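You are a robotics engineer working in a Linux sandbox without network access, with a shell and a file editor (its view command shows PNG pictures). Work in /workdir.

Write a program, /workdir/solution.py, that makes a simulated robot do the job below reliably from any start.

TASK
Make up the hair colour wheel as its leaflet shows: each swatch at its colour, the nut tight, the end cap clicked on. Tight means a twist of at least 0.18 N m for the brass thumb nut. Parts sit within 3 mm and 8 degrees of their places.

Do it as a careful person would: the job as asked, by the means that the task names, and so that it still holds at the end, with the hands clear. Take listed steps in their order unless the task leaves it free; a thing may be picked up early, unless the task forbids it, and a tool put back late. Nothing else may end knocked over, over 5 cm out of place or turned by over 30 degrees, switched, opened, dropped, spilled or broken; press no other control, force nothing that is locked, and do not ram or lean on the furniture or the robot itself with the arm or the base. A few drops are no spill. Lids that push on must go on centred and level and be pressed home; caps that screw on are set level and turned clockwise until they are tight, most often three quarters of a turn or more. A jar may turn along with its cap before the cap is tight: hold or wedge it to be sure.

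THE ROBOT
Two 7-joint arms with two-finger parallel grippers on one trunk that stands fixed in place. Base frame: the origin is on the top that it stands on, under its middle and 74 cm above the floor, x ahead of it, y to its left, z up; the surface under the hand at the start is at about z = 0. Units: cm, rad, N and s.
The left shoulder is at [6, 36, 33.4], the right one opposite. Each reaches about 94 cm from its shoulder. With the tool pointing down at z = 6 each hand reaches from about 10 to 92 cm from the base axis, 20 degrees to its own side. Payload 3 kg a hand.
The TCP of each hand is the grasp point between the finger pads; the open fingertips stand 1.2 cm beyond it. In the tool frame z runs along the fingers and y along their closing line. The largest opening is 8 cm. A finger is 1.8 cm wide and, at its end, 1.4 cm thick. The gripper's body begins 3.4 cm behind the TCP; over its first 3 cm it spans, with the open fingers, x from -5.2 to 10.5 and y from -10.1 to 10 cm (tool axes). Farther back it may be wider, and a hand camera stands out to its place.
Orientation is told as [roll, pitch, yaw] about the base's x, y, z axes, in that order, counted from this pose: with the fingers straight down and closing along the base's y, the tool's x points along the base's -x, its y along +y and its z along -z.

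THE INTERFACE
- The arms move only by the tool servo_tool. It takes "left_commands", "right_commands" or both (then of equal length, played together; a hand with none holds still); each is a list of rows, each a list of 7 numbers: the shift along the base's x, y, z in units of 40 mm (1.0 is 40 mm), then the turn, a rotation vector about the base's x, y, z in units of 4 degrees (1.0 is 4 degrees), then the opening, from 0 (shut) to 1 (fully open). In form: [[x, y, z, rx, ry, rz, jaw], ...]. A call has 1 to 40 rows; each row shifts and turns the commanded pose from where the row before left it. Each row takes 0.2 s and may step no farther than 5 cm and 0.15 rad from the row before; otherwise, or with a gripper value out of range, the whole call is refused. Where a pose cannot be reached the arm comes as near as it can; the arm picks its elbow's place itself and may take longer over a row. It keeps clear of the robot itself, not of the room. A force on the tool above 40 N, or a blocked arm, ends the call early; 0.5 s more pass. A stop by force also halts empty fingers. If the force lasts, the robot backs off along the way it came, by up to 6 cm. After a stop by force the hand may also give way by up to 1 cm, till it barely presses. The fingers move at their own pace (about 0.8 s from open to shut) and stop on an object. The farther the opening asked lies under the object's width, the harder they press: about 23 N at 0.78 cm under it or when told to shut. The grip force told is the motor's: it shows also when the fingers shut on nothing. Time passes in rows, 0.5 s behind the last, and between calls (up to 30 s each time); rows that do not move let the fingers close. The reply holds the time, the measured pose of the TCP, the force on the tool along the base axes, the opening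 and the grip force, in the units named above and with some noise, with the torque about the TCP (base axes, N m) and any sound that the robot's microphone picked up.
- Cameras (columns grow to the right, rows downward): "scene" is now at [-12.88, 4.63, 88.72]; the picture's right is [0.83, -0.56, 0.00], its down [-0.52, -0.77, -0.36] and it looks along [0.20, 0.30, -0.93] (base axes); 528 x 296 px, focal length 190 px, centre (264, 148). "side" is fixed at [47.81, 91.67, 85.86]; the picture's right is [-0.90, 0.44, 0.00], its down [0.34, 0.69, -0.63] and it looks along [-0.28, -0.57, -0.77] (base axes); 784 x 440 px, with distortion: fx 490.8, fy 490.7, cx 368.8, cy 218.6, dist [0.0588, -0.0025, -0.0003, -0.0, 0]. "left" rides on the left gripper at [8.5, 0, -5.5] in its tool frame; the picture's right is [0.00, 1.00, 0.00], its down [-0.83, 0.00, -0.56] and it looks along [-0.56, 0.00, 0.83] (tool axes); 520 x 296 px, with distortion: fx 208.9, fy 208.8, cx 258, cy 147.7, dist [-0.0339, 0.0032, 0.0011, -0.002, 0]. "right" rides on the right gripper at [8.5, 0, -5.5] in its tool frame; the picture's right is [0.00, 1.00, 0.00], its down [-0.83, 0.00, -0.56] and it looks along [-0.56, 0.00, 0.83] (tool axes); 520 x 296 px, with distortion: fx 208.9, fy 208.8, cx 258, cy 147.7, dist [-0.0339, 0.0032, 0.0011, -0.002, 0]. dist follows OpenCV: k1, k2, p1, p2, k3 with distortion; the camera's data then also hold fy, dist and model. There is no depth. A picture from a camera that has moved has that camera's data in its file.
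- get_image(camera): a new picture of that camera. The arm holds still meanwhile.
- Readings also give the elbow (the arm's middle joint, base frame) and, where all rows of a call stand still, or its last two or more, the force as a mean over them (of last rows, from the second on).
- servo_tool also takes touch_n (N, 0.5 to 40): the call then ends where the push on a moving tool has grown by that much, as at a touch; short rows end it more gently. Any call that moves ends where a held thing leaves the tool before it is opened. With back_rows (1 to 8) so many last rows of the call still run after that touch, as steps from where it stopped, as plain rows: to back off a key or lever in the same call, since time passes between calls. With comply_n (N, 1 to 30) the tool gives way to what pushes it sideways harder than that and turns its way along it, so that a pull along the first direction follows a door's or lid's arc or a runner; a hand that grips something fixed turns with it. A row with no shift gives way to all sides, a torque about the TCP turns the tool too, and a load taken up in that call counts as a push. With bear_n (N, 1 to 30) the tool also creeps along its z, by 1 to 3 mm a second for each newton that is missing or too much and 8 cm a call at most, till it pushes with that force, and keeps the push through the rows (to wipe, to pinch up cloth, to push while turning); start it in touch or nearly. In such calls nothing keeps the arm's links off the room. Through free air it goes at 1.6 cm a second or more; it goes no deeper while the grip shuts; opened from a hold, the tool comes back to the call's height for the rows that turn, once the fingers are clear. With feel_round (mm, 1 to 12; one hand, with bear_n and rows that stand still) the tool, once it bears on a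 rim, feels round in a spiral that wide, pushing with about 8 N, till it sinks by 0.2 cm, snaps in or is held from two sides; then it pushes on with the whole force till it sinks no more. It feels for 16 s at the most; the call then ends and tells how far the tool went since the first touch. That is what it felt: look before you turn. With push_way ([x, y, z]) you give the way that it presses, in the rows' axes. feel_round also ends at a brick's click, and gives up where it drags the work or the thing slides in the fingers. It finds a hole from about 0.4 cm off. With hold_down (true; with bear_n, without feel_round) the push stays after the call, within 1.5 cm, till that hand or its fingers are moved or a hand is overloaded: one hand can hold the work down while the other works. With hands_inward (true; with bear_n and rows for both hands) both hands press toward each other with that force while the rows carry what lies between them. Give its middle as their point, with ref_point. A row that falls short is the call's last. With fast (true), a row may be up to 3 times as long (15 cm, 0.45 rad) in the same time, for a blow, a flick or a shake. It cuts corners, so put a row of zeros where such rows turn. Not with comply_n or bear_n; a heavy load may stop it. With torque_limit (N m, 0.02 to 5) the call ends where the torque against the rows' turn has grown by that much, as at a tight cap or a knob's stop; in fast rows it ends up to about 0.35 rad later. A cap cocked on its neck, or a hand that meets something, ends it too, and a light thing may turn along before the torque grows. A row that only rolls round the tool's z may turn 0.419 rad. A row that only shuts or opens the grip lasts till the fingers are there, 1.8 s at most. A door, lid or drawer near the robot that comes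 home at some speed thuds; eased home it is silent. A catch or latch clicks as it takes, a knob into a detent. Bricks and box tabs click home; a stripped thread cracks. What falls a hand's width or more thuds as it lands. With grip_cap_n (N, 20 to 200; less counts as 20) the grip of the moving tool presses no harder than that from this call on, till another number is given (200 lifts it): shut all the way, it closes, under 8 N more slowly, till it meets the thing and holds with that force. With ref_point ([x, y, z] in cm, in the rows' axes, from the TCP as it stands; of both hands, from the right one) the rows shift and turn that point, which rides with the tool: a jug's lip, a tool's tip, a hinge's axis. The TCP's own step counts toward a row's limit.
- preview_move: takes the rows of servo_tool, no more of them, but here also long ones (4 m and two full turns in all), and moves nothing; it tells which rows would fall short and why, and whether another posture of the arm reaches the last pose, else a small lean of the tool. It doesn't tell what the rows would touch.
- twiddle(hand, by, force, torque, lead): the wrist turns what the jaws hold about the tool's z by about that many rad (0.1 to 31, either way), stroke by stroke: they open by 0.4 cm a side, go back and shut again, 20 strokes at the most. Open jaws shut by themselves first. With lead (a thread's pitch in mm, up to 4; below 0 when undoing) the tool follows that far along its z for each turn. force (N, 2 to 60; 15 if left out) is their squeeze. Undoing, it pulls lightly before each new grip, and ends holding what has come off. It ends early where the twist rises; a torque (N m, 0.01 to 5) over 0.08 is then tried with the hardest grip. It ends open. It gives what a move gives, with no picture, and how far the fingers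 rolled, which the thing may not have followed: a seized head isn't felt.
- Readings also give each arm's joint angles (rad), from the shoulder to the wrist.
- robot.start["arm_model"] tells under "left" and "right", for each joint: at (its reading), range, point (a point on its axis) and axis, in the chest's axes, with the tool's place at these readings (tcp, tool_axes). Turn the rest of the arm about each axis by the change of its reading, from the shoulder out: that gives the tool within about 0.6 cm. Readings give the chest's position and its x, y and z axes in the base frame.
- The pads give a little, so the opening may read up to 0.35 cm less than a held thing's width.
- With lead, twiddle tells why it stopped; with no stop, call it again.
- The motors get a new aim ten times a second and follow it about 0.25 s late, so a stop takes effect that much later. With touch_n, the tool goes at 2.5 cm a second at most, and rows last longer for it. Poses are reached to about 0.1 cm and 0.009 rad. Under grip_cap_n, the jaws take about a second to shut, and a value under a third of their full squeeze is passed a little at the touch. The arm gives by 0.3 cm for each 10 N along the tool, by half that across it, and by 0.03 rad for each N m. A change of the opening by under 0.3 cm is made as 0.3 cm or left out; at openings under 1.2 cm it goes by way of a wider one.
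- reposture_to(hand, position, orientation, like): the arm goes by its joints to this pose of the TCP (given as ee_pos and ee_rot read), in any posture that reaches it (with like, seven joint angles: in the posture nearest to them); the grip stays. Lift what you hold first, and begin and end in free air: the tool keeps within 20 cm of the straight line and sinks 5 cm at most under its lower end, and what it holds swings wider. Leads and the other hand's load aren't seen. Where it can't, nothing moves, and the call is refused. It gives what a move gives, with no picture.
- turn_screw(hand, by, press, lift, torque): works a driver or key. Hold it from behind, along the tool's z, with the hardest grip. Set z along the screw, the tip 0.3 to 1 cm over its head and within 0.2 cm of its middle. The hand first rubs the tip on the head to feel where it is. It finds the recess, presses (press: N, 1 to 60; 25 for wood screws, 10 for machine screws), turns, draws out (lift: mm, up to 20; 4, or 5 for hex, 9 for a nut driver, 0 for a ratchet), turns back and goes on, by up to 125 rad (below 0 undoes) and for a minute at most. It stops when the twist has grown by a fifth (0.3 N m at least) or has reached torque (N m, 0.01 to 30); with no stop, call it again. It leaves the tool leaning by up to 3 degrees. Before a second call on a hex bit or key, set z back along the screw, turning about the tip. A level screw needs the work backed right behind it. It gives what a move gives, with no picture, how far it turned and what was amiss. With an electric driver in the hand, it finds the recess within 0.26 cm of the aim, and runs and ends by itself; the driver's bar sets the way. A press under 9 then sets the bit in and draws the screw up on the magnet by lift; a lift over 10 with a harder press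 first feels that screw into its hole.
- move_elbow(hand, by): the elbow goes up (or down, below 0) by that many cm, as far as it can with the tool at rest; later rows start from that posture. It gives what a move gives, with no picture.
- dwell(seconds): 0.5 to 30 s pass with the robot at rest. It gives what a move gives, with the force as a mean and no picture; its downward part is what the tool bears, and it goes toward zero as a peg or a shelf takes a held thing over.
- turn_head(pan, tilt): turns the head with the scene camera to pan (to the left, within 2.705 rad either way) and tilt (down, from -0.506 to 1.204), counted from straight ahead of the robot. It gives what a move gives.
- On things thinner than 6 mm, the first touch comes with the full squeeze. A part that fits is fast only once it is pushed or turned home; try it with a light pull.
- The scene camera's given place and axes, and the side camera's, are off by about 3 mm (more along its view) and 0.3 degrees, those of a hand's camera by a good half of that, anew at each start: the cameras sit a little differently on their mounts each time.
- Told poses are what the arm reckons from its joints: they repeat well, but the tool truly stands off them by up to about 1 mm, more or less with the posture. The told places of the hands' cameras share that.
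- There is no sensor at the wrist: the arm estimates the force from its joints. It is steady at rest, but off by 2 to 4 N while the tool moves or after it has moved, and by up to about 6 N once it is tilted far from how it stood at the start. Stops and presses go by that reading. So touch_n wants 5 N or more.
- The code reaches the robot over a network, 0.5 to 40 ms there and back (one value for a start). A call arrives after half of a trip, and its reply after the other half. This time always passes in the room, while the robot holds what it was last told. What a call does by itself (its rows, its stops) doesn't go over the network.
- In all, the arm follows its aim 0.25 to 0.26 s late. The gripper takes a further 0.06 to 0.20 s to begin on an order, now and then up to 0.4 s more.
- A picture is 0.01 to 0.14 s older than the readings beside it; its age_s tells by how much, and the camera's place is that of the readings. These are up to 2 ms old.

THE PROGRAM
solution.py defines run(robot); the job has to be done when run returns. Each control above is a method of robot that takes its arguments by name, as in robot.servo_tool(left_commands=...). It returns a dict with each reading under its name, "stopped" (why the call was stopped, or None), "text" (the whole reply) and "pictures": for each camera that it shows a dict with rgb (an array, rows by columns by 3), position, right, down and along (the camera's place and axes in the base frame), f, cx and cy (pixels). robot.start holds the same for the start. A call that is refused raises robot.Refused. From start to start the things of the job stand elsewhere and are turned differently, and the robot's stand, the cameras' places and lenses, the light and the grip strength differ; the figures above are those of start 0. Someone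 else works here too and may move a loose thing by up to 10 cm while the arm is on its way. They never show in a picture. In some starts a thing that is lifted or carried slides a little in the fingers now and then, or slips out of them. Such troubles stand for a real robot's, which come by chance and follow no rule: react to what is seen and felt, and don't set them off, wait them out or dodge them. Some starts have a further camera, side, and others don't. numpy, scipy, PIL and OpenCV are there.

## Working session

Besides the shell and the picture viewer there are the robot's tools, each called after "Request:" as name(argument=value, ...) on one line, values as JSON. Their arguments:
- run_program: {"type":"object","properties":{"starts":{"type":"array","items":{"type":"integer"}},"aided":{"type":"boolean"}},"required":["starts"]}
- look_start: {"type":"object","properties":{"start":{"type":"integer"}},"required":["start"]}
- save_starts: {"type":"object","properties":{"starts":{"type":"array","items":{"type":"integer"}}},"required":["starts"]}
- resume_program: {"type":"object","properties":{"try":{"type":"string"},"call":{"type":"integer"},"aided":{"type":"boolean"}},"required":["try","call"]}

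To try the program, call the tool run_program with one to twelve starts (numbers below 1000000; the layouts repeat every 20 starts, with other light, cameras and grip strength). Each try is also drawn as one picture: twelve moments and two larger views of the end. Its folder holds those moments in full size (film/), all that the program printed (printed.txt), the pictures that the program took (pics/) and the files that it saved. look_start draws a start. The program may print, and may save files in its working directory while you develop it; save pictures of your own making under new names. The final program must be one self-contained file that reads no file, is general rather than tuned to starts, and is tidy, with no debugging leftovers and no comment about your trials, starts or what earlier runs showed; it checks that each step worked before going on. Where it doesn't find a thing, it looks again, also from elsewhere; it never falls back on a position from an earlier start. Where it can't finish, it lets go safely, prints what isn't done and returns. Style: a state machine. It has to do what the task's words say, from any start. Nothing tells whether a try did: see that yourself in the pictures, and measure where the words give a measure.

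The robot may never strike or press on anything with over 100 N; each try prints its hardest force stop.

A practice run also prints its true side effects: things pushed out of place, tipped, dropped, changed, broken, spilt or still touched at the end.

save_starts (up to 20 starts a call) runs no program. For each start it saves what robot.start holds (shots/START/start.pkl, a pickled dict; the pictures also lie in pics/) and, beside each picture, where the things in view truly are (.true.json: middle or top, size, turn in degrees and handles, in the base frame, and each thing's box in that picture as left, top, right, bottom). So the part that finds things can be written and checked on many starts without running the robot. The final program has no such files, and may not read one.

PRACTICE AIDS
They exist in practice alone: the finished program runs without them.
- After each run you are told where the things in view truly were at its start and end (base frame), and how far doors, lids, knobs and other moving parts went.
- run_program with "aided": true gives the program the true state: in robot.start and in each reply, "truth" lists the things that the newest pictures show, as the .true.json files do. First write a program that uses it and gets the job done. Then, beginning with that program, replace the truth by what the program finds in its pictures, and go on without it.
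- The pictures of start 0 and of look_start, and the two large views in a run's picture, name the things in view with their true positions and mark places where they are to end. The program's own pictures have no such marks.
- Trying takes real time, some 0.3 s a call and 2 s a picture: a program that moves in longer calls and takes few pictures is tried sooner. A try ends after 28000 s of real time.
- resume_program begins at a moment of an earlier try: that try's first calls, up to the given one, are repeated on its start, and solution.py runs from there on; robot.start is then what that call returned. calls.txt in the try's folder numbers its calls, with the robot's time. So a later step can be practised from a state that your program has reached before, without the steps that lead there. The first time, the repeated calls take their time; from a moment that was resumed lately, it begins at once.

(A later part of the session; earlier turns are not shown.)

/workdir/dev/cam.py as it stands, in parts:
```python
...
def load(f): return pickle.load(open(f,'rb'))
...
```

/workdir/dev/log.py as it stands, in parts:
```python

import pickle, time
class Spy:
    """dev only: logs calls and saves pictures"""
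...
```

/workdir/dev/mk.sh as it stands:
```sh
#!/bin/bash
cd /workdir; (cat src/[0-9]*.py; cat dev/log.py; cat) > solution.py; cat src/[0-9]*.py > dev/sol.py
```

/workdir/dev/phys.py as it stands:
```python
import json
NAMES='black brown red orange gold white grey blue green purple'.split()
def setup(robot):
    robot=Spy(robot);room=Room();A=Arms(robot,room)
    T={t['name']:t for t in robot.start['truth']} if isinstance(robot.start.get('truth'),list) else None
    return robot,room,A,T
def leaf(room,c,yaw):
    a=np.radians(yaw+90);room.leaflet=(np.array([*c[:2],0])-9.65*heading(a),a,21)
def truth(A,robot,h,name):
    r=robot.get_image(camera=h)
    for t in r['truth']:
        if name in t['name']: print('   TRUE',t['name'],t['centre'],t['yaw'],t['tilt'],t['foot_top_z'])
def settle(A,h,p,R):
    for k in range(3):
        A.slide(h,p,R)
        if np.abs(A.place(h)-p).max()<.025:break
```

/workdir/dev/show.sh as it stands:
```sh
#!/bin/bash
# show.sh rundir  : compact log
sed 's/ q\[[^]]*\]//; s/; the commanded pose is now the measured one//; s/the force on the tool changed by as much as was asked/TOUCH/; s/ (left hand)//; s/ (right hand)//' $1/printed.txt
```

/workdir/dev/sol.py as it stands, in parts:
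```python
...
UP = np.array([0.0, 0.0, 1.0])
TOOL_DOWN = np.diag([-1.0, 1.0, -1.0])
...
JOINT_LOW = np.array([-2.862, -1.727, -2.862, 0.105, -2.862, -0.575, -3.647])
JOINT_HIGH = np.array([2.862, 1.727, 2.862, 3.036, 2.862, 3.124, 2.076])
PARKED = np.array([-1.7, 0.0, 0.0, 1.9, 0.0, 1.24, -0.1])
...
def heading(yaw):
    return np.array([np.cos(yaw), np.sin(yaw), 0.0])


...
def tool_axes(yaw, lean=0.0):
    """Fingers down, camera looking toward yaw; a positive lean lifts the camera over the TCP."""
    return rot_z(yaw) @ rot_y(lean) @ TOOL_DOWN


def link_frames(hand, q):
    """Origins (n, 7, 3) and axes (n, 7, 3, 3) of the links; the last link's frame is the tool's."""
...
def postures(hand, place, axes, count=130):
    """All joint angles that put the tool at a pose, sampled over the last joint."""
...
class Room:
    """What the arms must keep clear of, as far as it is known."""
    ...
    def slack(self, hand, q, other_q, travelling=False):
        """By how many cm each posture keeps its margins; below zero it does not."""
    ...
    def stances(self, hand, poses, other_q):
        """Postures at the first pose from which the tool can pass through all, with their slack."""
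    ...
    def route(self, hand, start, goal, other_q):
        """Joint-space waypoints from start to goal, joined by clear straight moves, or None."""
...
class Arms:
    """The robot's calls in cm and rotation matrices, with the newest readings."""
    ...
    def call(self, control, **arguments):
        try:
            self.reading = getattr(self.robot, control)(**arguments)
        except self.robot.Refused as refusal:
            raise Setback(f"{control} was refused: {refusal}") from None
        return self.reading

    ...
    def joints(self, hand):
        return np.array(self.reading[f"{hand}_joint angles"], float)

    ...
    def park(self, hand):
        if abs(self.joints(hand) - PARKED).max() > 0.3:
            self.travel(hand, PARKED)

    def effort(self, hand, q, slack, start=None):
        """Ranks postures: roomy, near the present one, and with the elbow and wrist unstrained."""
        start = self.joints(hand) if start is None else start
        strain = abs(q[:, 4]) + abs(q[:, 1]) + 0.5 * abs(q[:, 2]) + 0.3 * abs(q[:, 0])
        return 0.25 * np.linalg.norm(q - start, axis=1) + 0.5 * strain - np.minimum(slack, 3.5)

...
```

Request:
run_program(starts=[28,48], aided=true)

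```text
start 28: the program ran to its end; ended at 77 s after 51 calls; force stops 0; side effects: none; picture: runs/009_start28/film.png
truly, at the start (base frame, cm): colour wheel base middle [27.0, -7.5, 3.6], turned -89.0 degrees; black hair swatch middle [21.2, -24.8, 0.8], turned -97.0 degrees; brown hair swatch middle [39.7, 9.3, 0.8], turned 74.0 degrees; red hair swatch middle [42.5, -27.9, 0.8], turned -108.0 degrees; orange hair swatch middle [26.0, 9.1, 0.8], turned 97.0 degrees; gold hair swatch middle [23.9, -37.5, 0.8], turned -125.0 degrees; white hair swatch middle [31.1, 29.9, 0.8], turned -33.0 degrees; grey hair swatch middle [2.4, -14.0, 0.8], turned 47.0 degrees; blue hair swatch middle [17.0, 18.3, 0.8], turned -118.0 degrees; green hair swatch middle [46.5, 19.4, 0.8], turned 139.0 degrees; purple hair swatch middle [32.2, -30.6, 0.8], turned 141.0 degrees; spacer sleeve middle [31.6, 16.4, 0.8], turned -106.0 degrees; clamp disc middle [51.9, -41.4, 0.8], turned -118.0 degrees; brass thumb nut middle [31.1, -40.9, 0.7], turned -157.0 degrees; pink end cap middle [21.2, 32.5, 0.9], turned 60.0 degrees; wheel leaflet middle [59.5, -8.7, 13.3], turned -90.0 degrees
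truly, at the end (base frame, cm): colour wheel base middle [27.0, -7.5, 3.6], turned -89.0 degrees; black hair swatch middle [21.2, -24.8, 0.8], turned -97.0 degrees; brown hair swatch middle [39.7, 9.3, 0.8], turned 74.0 degrees; red hair swatch middle [42.7, -28.0, 0.8], turned -106.0 degrees; orange hair swatch middle [24.7, -14.8, 2.4], turned 163.0 degrees; gold hair swatch middle [23.9, -37.5, 0.8], turned -125.0 degrees; white hair swatch middle [47.1, -29.6, 0.8], turned -13.0 degrees; grey hair swatch middle [2.4, -14.0, 0.8], turned 47.0 degrees; blue hair swatch middle [39.0, -25.5, 0.8], turned 91.0 degrees; green hair swatch middle [46.5, 19.4, 0.8], turned 139.0 degrees; purple hair swatch middle [32.2, -30.6, 0.8], turned 141.0 degrees; spacer sleeve middle [31.6, 16.4, 0.8], turned -106.0 degrees; clamp disc middle [51.9, -41.4, 0.8], turned -118.0 degrees; brass thumb nut middle [31.1, -40.9, 0.7], turned -157.0 degrees; pink end cap middle [21.2, 32.5, 0.9], turned 60.0 degrees; wheel leaflet middle [59.5, -8.7, 13.3], turned -90.0 degrees
 was refused: it found no way there; nothing moved
>>  black the left arm has no posture for this
  #35 reposture_to REFUSED it found no way there; nothing moved
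>>  purple reposture_to was refused: it found no way there; nothing moved
  #36 t58.0 repos l  p[48.38,-0.5,10.9] r[-0.684,0.009,1.546] F[-1.2,-2.2,-1.5] T[0.6,-0.15,0.21] g1.45 q[1.2,0.4,-0.5,2.3,-1.6,0.2,-2.4] dq 0.04 
  #37 t61.0 repos l  p[40.81,-27.31,7.76] r[0.002,0.003,2.824] F[1.4,-1.7,-0.3] T[0.41,0.29,0.19] g1.45 q[1.0,0.9,0.1,1.4,-0.1,0.8,-2.3] dq 0.05 
  #38 t62.0 servo l  p[40.82,-27.31,7.76] r[0.002,0.003,2.824] F[1.3,-1.8,-0.3] T[0.43,0.27,0.17] g3.54 q[1.0,0.9,0.1,1.4,-0.1,0.8,-2.3] 
  #39 t65.0 servo l {'touch_n': 8} p[40.76,-27.39,2.81] r[0.0,0.002,2.833] F[0.0,-2.9,0.3] T[0.44,0.06,0.06] g3.54 q[1.0,1.0,0.1,1.4,-0.1,0.8,-2.3] stopped in row 3 (left hand): the force on the tool changed by as much as was asked; the commanded pose now lies on the row's line,as far along as the tool got
  #40 t66.1 servo l  p[40.76,-27.39,2.81] r[0.0,0.002,2.833] F[0.8,-2.8,-0.5] T[0.42,0.17,0.07] g0.0 q[1.0,1.0,0.1,1.4,-0.1,0.8,-2.3] 
  #41 pic left 
  #42 t67.4 servo l  p[40.79,-27.33,7.8] r[0.002,-0.007,2.824] F[-0.5,-2.1,-0.5] T[0.26,-0.04,0.1] g0.0 q[1.0,0.9,0.1,1.4,-0.1,0.9,-2.3] 
  #43 t69.0 repos l  p[35.94,-21.33,13.15] r[0.058,0.108,2.244] F[0.8,-3.5,-0.8] T[0.44,0.05,0.12] g0.0 q[1.0,0.5,0.1,1.9,0.0,0.6,-3.0] dq 0.06 
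  #44 t70.2 repos l  p[28.76,-12.76,11.39] r[0.002,0.004,1.903] F[0.5,-3.6,-0.8] T[0.43,-0.04,0.05] g0.0 q[1.1,0.3,0.1,2.3,-0.0,0.5,-3.2] dq 0.06 
  #45 pic left 
  #46 t71.6 servo l  p[28.86,-12.77,4.39] r[0.002,0.0,1.904] F[0.3,-2.5,-0.5] T[0.47,-0.01,0.05] g0.0 q[1.1,0.5,0.1,2.2,-0.1,0.4,-3.2] 
>> aim red [ 28.81 -12.75   3.4 ] -0.25 0
  #47 t74.4 servo l {'touch_n': 8} p[28.85,-12.75,3.47] r[-0.002,-0.007,1.904] F[-1.1,-0.8,0.7] T[0.17,-0.02,0.05] g0.0 q[1.1,0.5,0.1,2.2,-0.1,0.4,-3.2] stopped in row 12 (left hand): the force on the tool changed by as much as was asked; the commanded pose now lies on the row's line,as far along as the tool got
>> at [ 0.04309674 -0.00237191  0.07      ] True
  #48 pic left 
  #49 t75.5 servo l  p[28.84,-12.75,3.47] r[-0.002,-0.007,1.904] F[-1.1,-2.0,0.4] T[0.26,-0.04,0.1] g2.09 q[1.1,0.5,0.1,2.2,-0.1,0.4,-3.2] 
  #50 t76.8 servo l  p[28.75,-12.72,11.38] r[0.002,0.005,1.899] F[0.1,-2.3,-1.6] T[0.43,0.04,0.06] g2.09 q[1.0,0.3,0.1,2.3,-0.1,0.5,-3.2] 
  #51 pic left 
>> base [27.0, -7.5, 3.6] -89.0
>> TRUE [24.49  8.17  0.8 ] 55 1 [0.0, 1.6]

start 48: the program ran to its end; ended at 76 s after 51 calls; force stops 0; side effects: none; picture: runs/009_start48/film.png
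truly, at the start (base frame, cm): colour wheel base middle [27.0, -7.5, 3.6], turned -89.0 degrees; black hair swatch middle [21.2, -24.8, 0.8], turned -97.0 degrees; brown hair swatch middle [39.7, 9.3, 0.8], turned 74.0 degrees; red hair swatch middle [42.5, -27.9, 0.8], turned -108.0 degrees; orange hair swatch middle [26.0, 9.1, 0.8], turned 97.0 degrees; gold hair swatch middle [23.9, -37.5, 0.8], turned -125.0 degrees; white hair swatch middle [31.1, 29.9, 0.8], turned -34.0 degrees; grey hair swatch middle [2.4, -14.0, 0.8], turned 47.0 degrees; blue hair swatch middle [17.0, 18.3, 0.8], turned -118.0 degrees; green hair swatch middle [46.6, 19.4, 0.8], turned 139.0 degrees; purple hair swatch middle [32.1, -30.6, 0.8], turned 141.0 degrees; spacer sleeve middle [31.7, 16.3, 0.8], turned -106.0 degrees; clamp disc middle [51.9, -41.4, 0.8], turned -118.0 degrees; brass thumb nut middle [31.1, -40.9, 0.7], turned -157.0 degrees; pink end cap middle [21.2, 32.4, 0.9], turned 60.0 degrees; wheel leaflet middle [59.5, -8.7, 13.3], turned -90.0 degrees
truly, at the end (base frame, cm): colour wheel base middle [27.0, -7.5, 3.6], turned -89.0 degrees; black hair swatch middle [21.2, -24.8, 0.8], turned -97.0 degrees; brown hair swatch middle [39.7, 9.3, 0.8], turned 74.0 degrees; red hair swatch middle [29.3, -14.5, 2.7], turned -161.0 degrees; orange hair swatch middle [24.7, -14.8, 2.4], turned 163.0 degrees; gold hair swatch middle [23.9, -37.5, 0.8], turned -125.0 degrees; white hair swatch middle [48.7, -30.1, 0.8], turned -134.0 degrees; grey hair swatch middle [2.4, -14.0, 0.8], turned 47.0 degrees; blue hair swatch middle [27.9, -10.9, 4.0], turned 19.0 degrees; green hair swatch middle [46.6, 19.4, 0.8], turned 139.0 degrees; purple hair swatch middle [32.1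, -30.6, 0.8], turned 141.0 degrees; spacer sleeve middle [31.7, 16.3, 0.8], turned -106.0 degrees; clamp disc middle [51.9, -41.4, 0.8], turned -118.0 degrees; brass thumb nut middle [31.1, -40.9, 0.7], turned -157.0 degrees; pink end cap middle [21.2, 32.4, 0.9], turned 60.0 degrees; wheel leaflet middle [59.5, -8.7, 13.3], turned -90.0 degrees
ue reposture_to was refused: it found no way there; nothing moved
  #34 reposture_to REFUSED it found no way there; nothing moved
>>  brown reposture_to was refused: it found no way there; nothing moved
>>  black the left arm has no posture for this
  #35 reposture_to REFUSED it found no way there; nothing moved
>>  purple reposture_to was refused: it found no way there; nothing moved
  #36 t58.1 repos l  p[48.36,-0.71,10.94] r[-0.691,0.006,1.552] F[-1.2,1.3,-0.2] T[-0.29,0.14,-0.32] g1.48 q[1.2,0.4,-0.5,2.3,-1.6,0.3,-2.4] dq 0.03 
  #37 t61.1 repos l  p[40.76,-27.32,7.81] r[-0.002,0.0,2.828] F[0.4,1.1,0.0] T[-0.21,0.19,-0.22] g1.48 q[1.0,0.9,0.1,1.4,-0.1,0.8,-2.3] dq 0.04 
  #38 t62.0 servo l  p[40.77,-27.32,7.82] r[-0.002,0.0,2.828] F[0.4,1.2,0.2] T[-0.2,0.2,-0.21] g3.48 q[1.0,0.9,0.1,1.4,-0.1,0.8,-2.3] 
  #39 t64.9 servo l {'touch_n': 8} p[40.78,-27.36,1.78] r[-0.002,0.0,2.828] F[-0.4,0.3,1.1] T[-0.22,-0.05,-0.04] g3.48 q[1.0,1.0,0.1,1.4,-0.1,0.8,-2.3] 
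  #40 t66.1 servo l  p[40.74,-27.35,1.75] r[0.004,0.002,2.828] F[-0.7,-1.1,0.7] T[-0.01,0.08,0.09] g1.48 q[1.0,1.0,0.1,1.4,-0.1,0.8,-2.3] 
  #41 pic left 
  #42 t67.5 servo l  p[40.83,-27.32,7.8] r[-0.002,0.0,2.828] F[0.4,0.2,0.5] T[0.01,-0.01,-0.08] g1.48 q[1.0,0.9,0.1,1.4,-0.1,0.8,-2.3] 
  #43 t69.1 repos l  p[35.96,-21.39,13.23] r[0.054,0.107,2.244] F[0.6,-0.8,-1.7] T[0.01,0.02,-0.02] g1.44 q[1.0,0.5,0.1,1.9,0.0,0.6,-3.0] dq 0.06 
  #44 t70.3 repos l  p[28.81,-12.75,11.41] r[-0.002,-0.003,1.902] F[-0.6,-0.8,0.2] T[0.07,0.07,0.0] g1.44 q[1.1,0.3,0.1,2.3,-0.0,0.6,-3.2] dq 0.06 
  #45 pic left 
  #46 t71.7 servo l  p[28.82,-12.78,4.39] r[0.002,0.002,1.904] F[1.1,-0.4,3.1] T[-0.13,0.12,-0.08] g1.48 q[1.1,0.5,0.1,2.2,-0.1,0.4,-3.2] 
>> aim red [ 28.81 -12.75   3.4 ] -0.25 0
  #47 t74.2 servo l {'touch_n': 8} p[28.82,-12.81,3.91] r[0.0,0.003,1.902] F[0.9,0.1,3.5] T[-0.13,0.26,-0.11] g1.44 q[1.1,0.5,0.1,2.2,-0.1,0.4,-3.2] stopped in row 10 (left hand): the force on the tool changed by as much as was asked; the commanded pose now lies on the row's line,as far along as the tool got
>> at [ 0.01309674 -0.06237191  0.51      ] True
  #48 pic left 
  #49 t75.1 servo l  p[28.82,-12.8,3.9] r[0.002,0.003,1.902] F[0.9,0.6,3.2] T[-0.14,0.25,-0.12] g2.08 q[1.1,0.5,0.1,2.2,-0.1,0.4,-3.2] 
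  #50 t76.4 servo l  p[28.79,-12.66,11.43] r[-0.003,-0.002,1.904] F[-1.3,-0.6,0.2] T[-0.13,-0.11,-0.03] g2.08 q[1.0,0.3,0.1,2.3,-0.1,0.5,-3.2] 
  #51 pic left 
>> base [27.0, -7.5, 3.6] -89.0
>> TRUE [ 7.37 -0.1   2.7 ] 0 6 [1.6, 3.9]
```

```bash
cd /workdir; for r in $(ls -d runs/* | tail -2); do echo $r; dev/show.sh $r | grep -E "^>>|heard" | cut -c1-200; done
```

```text
runs/009_start28
>> aim orange [ 25.3  -13.05   3.4 ] 0 0
>> at [-0.02424411 -0.05343242  0.05      ] False
>> base [27.0, -7.5, 3.6] -89.0
>> TRUE [ 7.65 -0.07  2.4 ] 0 1 [1.6, 3.2]
>>  white reposture_to was refused: it found no way there; nothing moved
>>  blue reposture_to was refused: it found no way there; nothing moved
>>  brown reposture_to was refused: it found no way there; nothing moved
>>  black the left arm has no posture for this
>>  purple reposture_to was refused: it found no way there; nothing moved
>> aim red [ 28.81 -12.75   3.4 ] -0.25 0
>> at [ 0.04309674 -0.00237191  0.07      ] True
>> base [27.0, -7.5, 3.6] -89.0
>> TRUE [24.49  8.17  0.8 ] 55 1 [0.0, 1.6]
runs/009_start48
>> aim orange [ 25.3  -13.05   3.4 ] 0 0
>> at [-0.04424411 -0.09343242  0.1       ] True
>> base [27.0, -7.5, 3.6] -89.0
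>> TRUE [7.72 0.06 2.4 ] 0 1 [1.6, 3.2]
>>  white reposture_to was refused: it found no way there; nothing moved
>>  blue reposture_to was refused: it found no way there; nothing moved
>>  brown reposture_to was refused: it found no way there; nothing moved
>>  black the left arm has no posture for this
>>  purple reposture_to was refused: it found no way there; nothing moved
>> aim red [ 28.81 -12.75   3.4 ] -0.25 0
>> at [ 0.01309674 -0.06237191  0.51      ] True
>> base [27.0, -7.5, 3.6] -89.0
>> TRUE [ 7.37 -0.1   2.7 ] 0 6 [1.6, 3.9]
```

```bash
cd /workdir; grep -B3 -A1 REFUSED runs/009_start48/printed.txt | cut -c1-170 | head -12; cat > dev/t.py <<'E'
from sol import *
np.set_printoptions(precision=2,suppress=True,linewidth=200)
import re
L=open('/workdir/runs/009_start48/printed.txt').read().split('\n')
i=[k for k,l in enumerate(L) if 'REFUSED' in l][0]
q=np.array(eval(re.search(r' q(\[.*?\])',L[i-1]).group(1)))
r=Room();r.leaflet=(np.array([49.85,-8.7,0]),0,21);r.post=np.array([27,-7.5,0])
b=np.radians(1-36*5);R=tool_axes(b+np.pi);w=r.post+5.95*heading(b)+3.4*UP
Q,s=r.stances('left',[(w+8*UP,R),(w,R)],PARKED)
class F: pass
A=Arms.__new__(Arms);g=Q[np.argmin(A.effort('left',Q,s,q))];print(q,g)
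rt=r.route('left',q,g,PARKED);print(rt)
P=np.linspace(q,rt[0],11);print(np.c_[link_frames('left',P)[0][:,-1],r.slack('left',P,PARKED,True),r.slack('left',P,PARKED)])
E
cd dev; python3 t.py
```

```text
  #22 t39.2 servo l  p[30.18,28.39,1.87] r[-0.003,0.003,-2.161] F[0.4,-1.2,0.2] T[-0.03,0.04,-0.07] g1.44 q[0.3,0.3,-0.3,2.8,-1.9,-0.1,-0.2] 
  #23 pic left 
  #24 t40.5 servo l  p[30.03,28.4,7.82] r[0.0,-0.002,-2.163] F[0.9,-0.2,-0.6] T[0.0,-0.02,-0.34] g1.44 q[1.3,0.4,-1.2,2.8,-2.1,-0.4,0.1] 
  #25 reposture_to REFUSED it found no way there; nothing moved
>>  white reposture_to was refused: it found no way there; nothing moved
--
  #30 t51.6 servo l  p[15.4,19.18,1.76] r[0.0,0.005,-0.494] F[-1.4,0.9,1.1] T[-0.19,0.05,0.06] g1.48 q[0.8,0.3,-0.0,2.8,-2.6,-0.0,-3.4] 
  #31 pic left 
  #32 t53.0 servo l  p[15.38,19.14,7.83] r[-0.003,0.0,-0.489] F[0.9,-0.7,-0.6] T[0.03,0.07,-0.19] g1.48 q[1.6,0.1,-0.7,2.8,-2.8,-0.2,-3.0] 
  #33 reposture_to REFUSED it found no way there; nothing moved
>>  blue reposture_to was refused: it found no way there; nothing moved
  #34 reposture_to REFUSED it found no way there; nothing moved
[ 1.3  0.4 -1.2  2.8 -2.1 -0.4  0.1] [ 1.2   0.17  0.03  2.53 -0.01  0.45  1.27]
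[array([ 1.29, -0.02, -0.65,  2.65, -0.76,  0.06,  1.02]), array([ 1.2 ,  0.17,  0.03,  2.53, -0.01,  0.45,  1.27])]
[[28.42 28.43  6.84  2.22  4.11]
 [30.79 25.32  6.87  2.14  5.51]
 [33.   22.26  7.28  2.25  6.65]
 [35.03 19.28  8.05  2.79  7.04]
 [36.84 16.43  9.13  3.74  7.42]
 [38.41 13.71 10.49  5.07  7.8 ]
 [39.71 11.15 12.07  6.45  8.18]
 [40.72  8.76 13.83  7.35  8.56]
 [41.43  6.53 15.73  7.26  8.94]
 [41.82  4.45 17.73  7.19  9.32]
 [41.89  2.51 19.79  7.14  9.7 ]]
```

```bash
cd /workdir; python3 - <<'E'
s=open('dev/log.py').read()
s=s.replace("import pickle, time\n","""import pickle, time, builtins
_LOG=open('log.txt','w',buffering=1)
def print(*a,**k):
    builtins.print(*a,**k,file=_LOG)
    if a and str(a[0]).startswith(('Done','Not done','!!')): builtins.print(*a,**k)
""")
open('dev/log.py','w').write(s)
E
sed -i 's/printed.txt/log.txt/' dev/show.sh; (cat dev/phys.py; cat <<'E'
def run(robot):
    robot,room,A,T=setup(robot)
    W=T['colour wheel base'];c=np.array([*W['centre'][:2],0]);room.post=c;L=T['wheel leaflet'];leaf(room,L['centre'],L['yaw'])
    h='left';A.park('right');rng=np.random.default_rng(0);out=[]
    while len(out)<150:
        p=np.array([rng.uniform(10,42),rng.uniform(-10,50),rng.uniform(8,14)]);R=tool_axes(rng.uniform(-3.14,3.14))
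        Q=postures(h,p,R)
        if not len(Q): continue
        Q=Q[room.slack(h,Q,PARKED,True)>2]
        if not len(Q): continue
        g=Q[rng.integers(len(Q))];q=A.joints(h)
        rt=room.route(h,q,g,PARKED) if room.slack(h,np.linspace(q,g,60),PARKED,True).min()>1.5 else None
        if rt is None or len(rt)>1: continue
        t=A.reading['t']
        try: A.call('reposture_to',hand=h,position=p.tolist(),orientation=Rotation.from_matrix(R@TOOL_DOWN).as_euler('xyz').tolist(),like=g.tolist());ok=1
        except Setback: ok=0
        out.append((q,g,ok,A.joints(h),A.reading['t']-t))
    pickle.dump(out,open('legs.pkl','wb'))
E
) | dev/mk.sh
```

```text
(no output)
```

Request:
run_program(starts=[8], aided=true)

```text
start 8: the simulator could not run this start; take another
```

```bash
cd /workdir/dev; cat > t.py <<'E'
from sol import *
import pickle,glob
np.set_printoptions(precision=2,suppress=True,linewidth=200)
out=pickle.load(open(sorted(glob.glob('../runs/*/legs.pkl'))[-1],'rb'))
r=Room();r.leaflet=(np.array([149.85,-8.7,0]),0,21)
rows=[]
for q,g,ok,e,t in out:
    P=np.linspace(q,g,41);o,a=link_frames('left',P);p=o[:,-1];d=p[-1]-p[0];u=np.clip((p-p[0])@d/(d@d),0,1)
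    rows.append([ok,abs(g-q).max(),np.linalg.norm(p-p[0]-u[:,None]*d,axis=1).max(),p[[0,-1],2].min()-p[:,2].min(),np.arccos(-a[:,-1,2,2]).max(),r.slack('left',P,PARKED).min(),np.minimum(q-JOINT_LOW,JOINT_HIGH-q).min(),np.minimum(g-JOINT_LOW,JOINT_HIGH-g).min(),abs(e-g).max(),t])
rows=np.array(rows);print(len(rows),rows[:,0].sum());print('ok dq stray sink tilt slack lim0 lim1 err t')
print(rows[rows[:,0]==0][:14]);k=rows[rows[:,0]==1];print(np.percentile(k,[0,10,50,90,100],axis=0));print(k[k[:,8]>.4][:8])
for (q,g,ok,e,t) in [o for o in out if not o[2]][:8]: print(q,g)
E
python3 t.py
```

```text
Traceback (most recent call last):
  File "/workdir/dev/t.py", line 4, in <module>
    out=pickle.load(open(sorted(glob.glob('../runs/*/legs.pkl'))[-1],'rb'))
                         ~~~~~~~~~~~~~~~~~~~~~~~~~~~~~~~~~~~~~~~^^^^
IndexError: list index out of range
```

```bash
cd /workdir; ls runs | tail -3; ls runs/010*; tail -5 runs/010*/log.txt runs/010*/printed.txt log.txt| cut -c1-250; ls
```

```text
009_start28
009_start48
010_start8
log.txt
pics
printed.txt
solution.py
dev
pics
runs
shots
solution.py
src
start0tail: option used in invalid context -- 5
```

```bash
cd /workdir; wc -l runs/010*/log.txt runs/010*/printed.txt; tail -n 3 runs/010*/log.txt | cut -c1-250; grep -c REFUSED runs/010*/log.txt; python3 - <<'E'
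s=open('dev/log.py').read()
s=s.replace("_LOG=open","""import threading, os, faulthandler
faulthandler.dump_traceback_later(900, exit=True)
_LOG=open""")
open('dev/log.py','w').write(s)
E
ps aux | grep -c python
```

```text
   89 runs/010_start8/log.txt
    0 runs/010_start8/printed.txt
   89 total
  #87 t419.9 repos l  p[10.58,-2.2,9.54] r[-0.004,0.002,2.327] F[1.8,-0.4,0.1] T[-0.15,0.18,-0.01] g8.0 q[0.4,0.1,1.0,2.8,-0.4,0.3,-2.2] dq 0.04 
  #88 t423.6 repos l  p[20.27,19.03,8.66] r[-0.002,0.002,0.422] F[0.7,-1.7,1.6] T[-0.02,0.08,0.07] g8.0 q[-1.3,-0.2,2.0,2.8,-2.5,-0.3,-2.7] dq 0.08 
  #89 t432.4 repos l  p[32.06,31.17,12.62] r[0.003,-0.002,-0.64] F[1.0,-0.1,-0.3] T[-0.05,0.21,-0.15] g8.0 q[2.1,-0.3,-1.7,2.7,2.5,-0.5,-2.9] dq 0.18 
6
2
```

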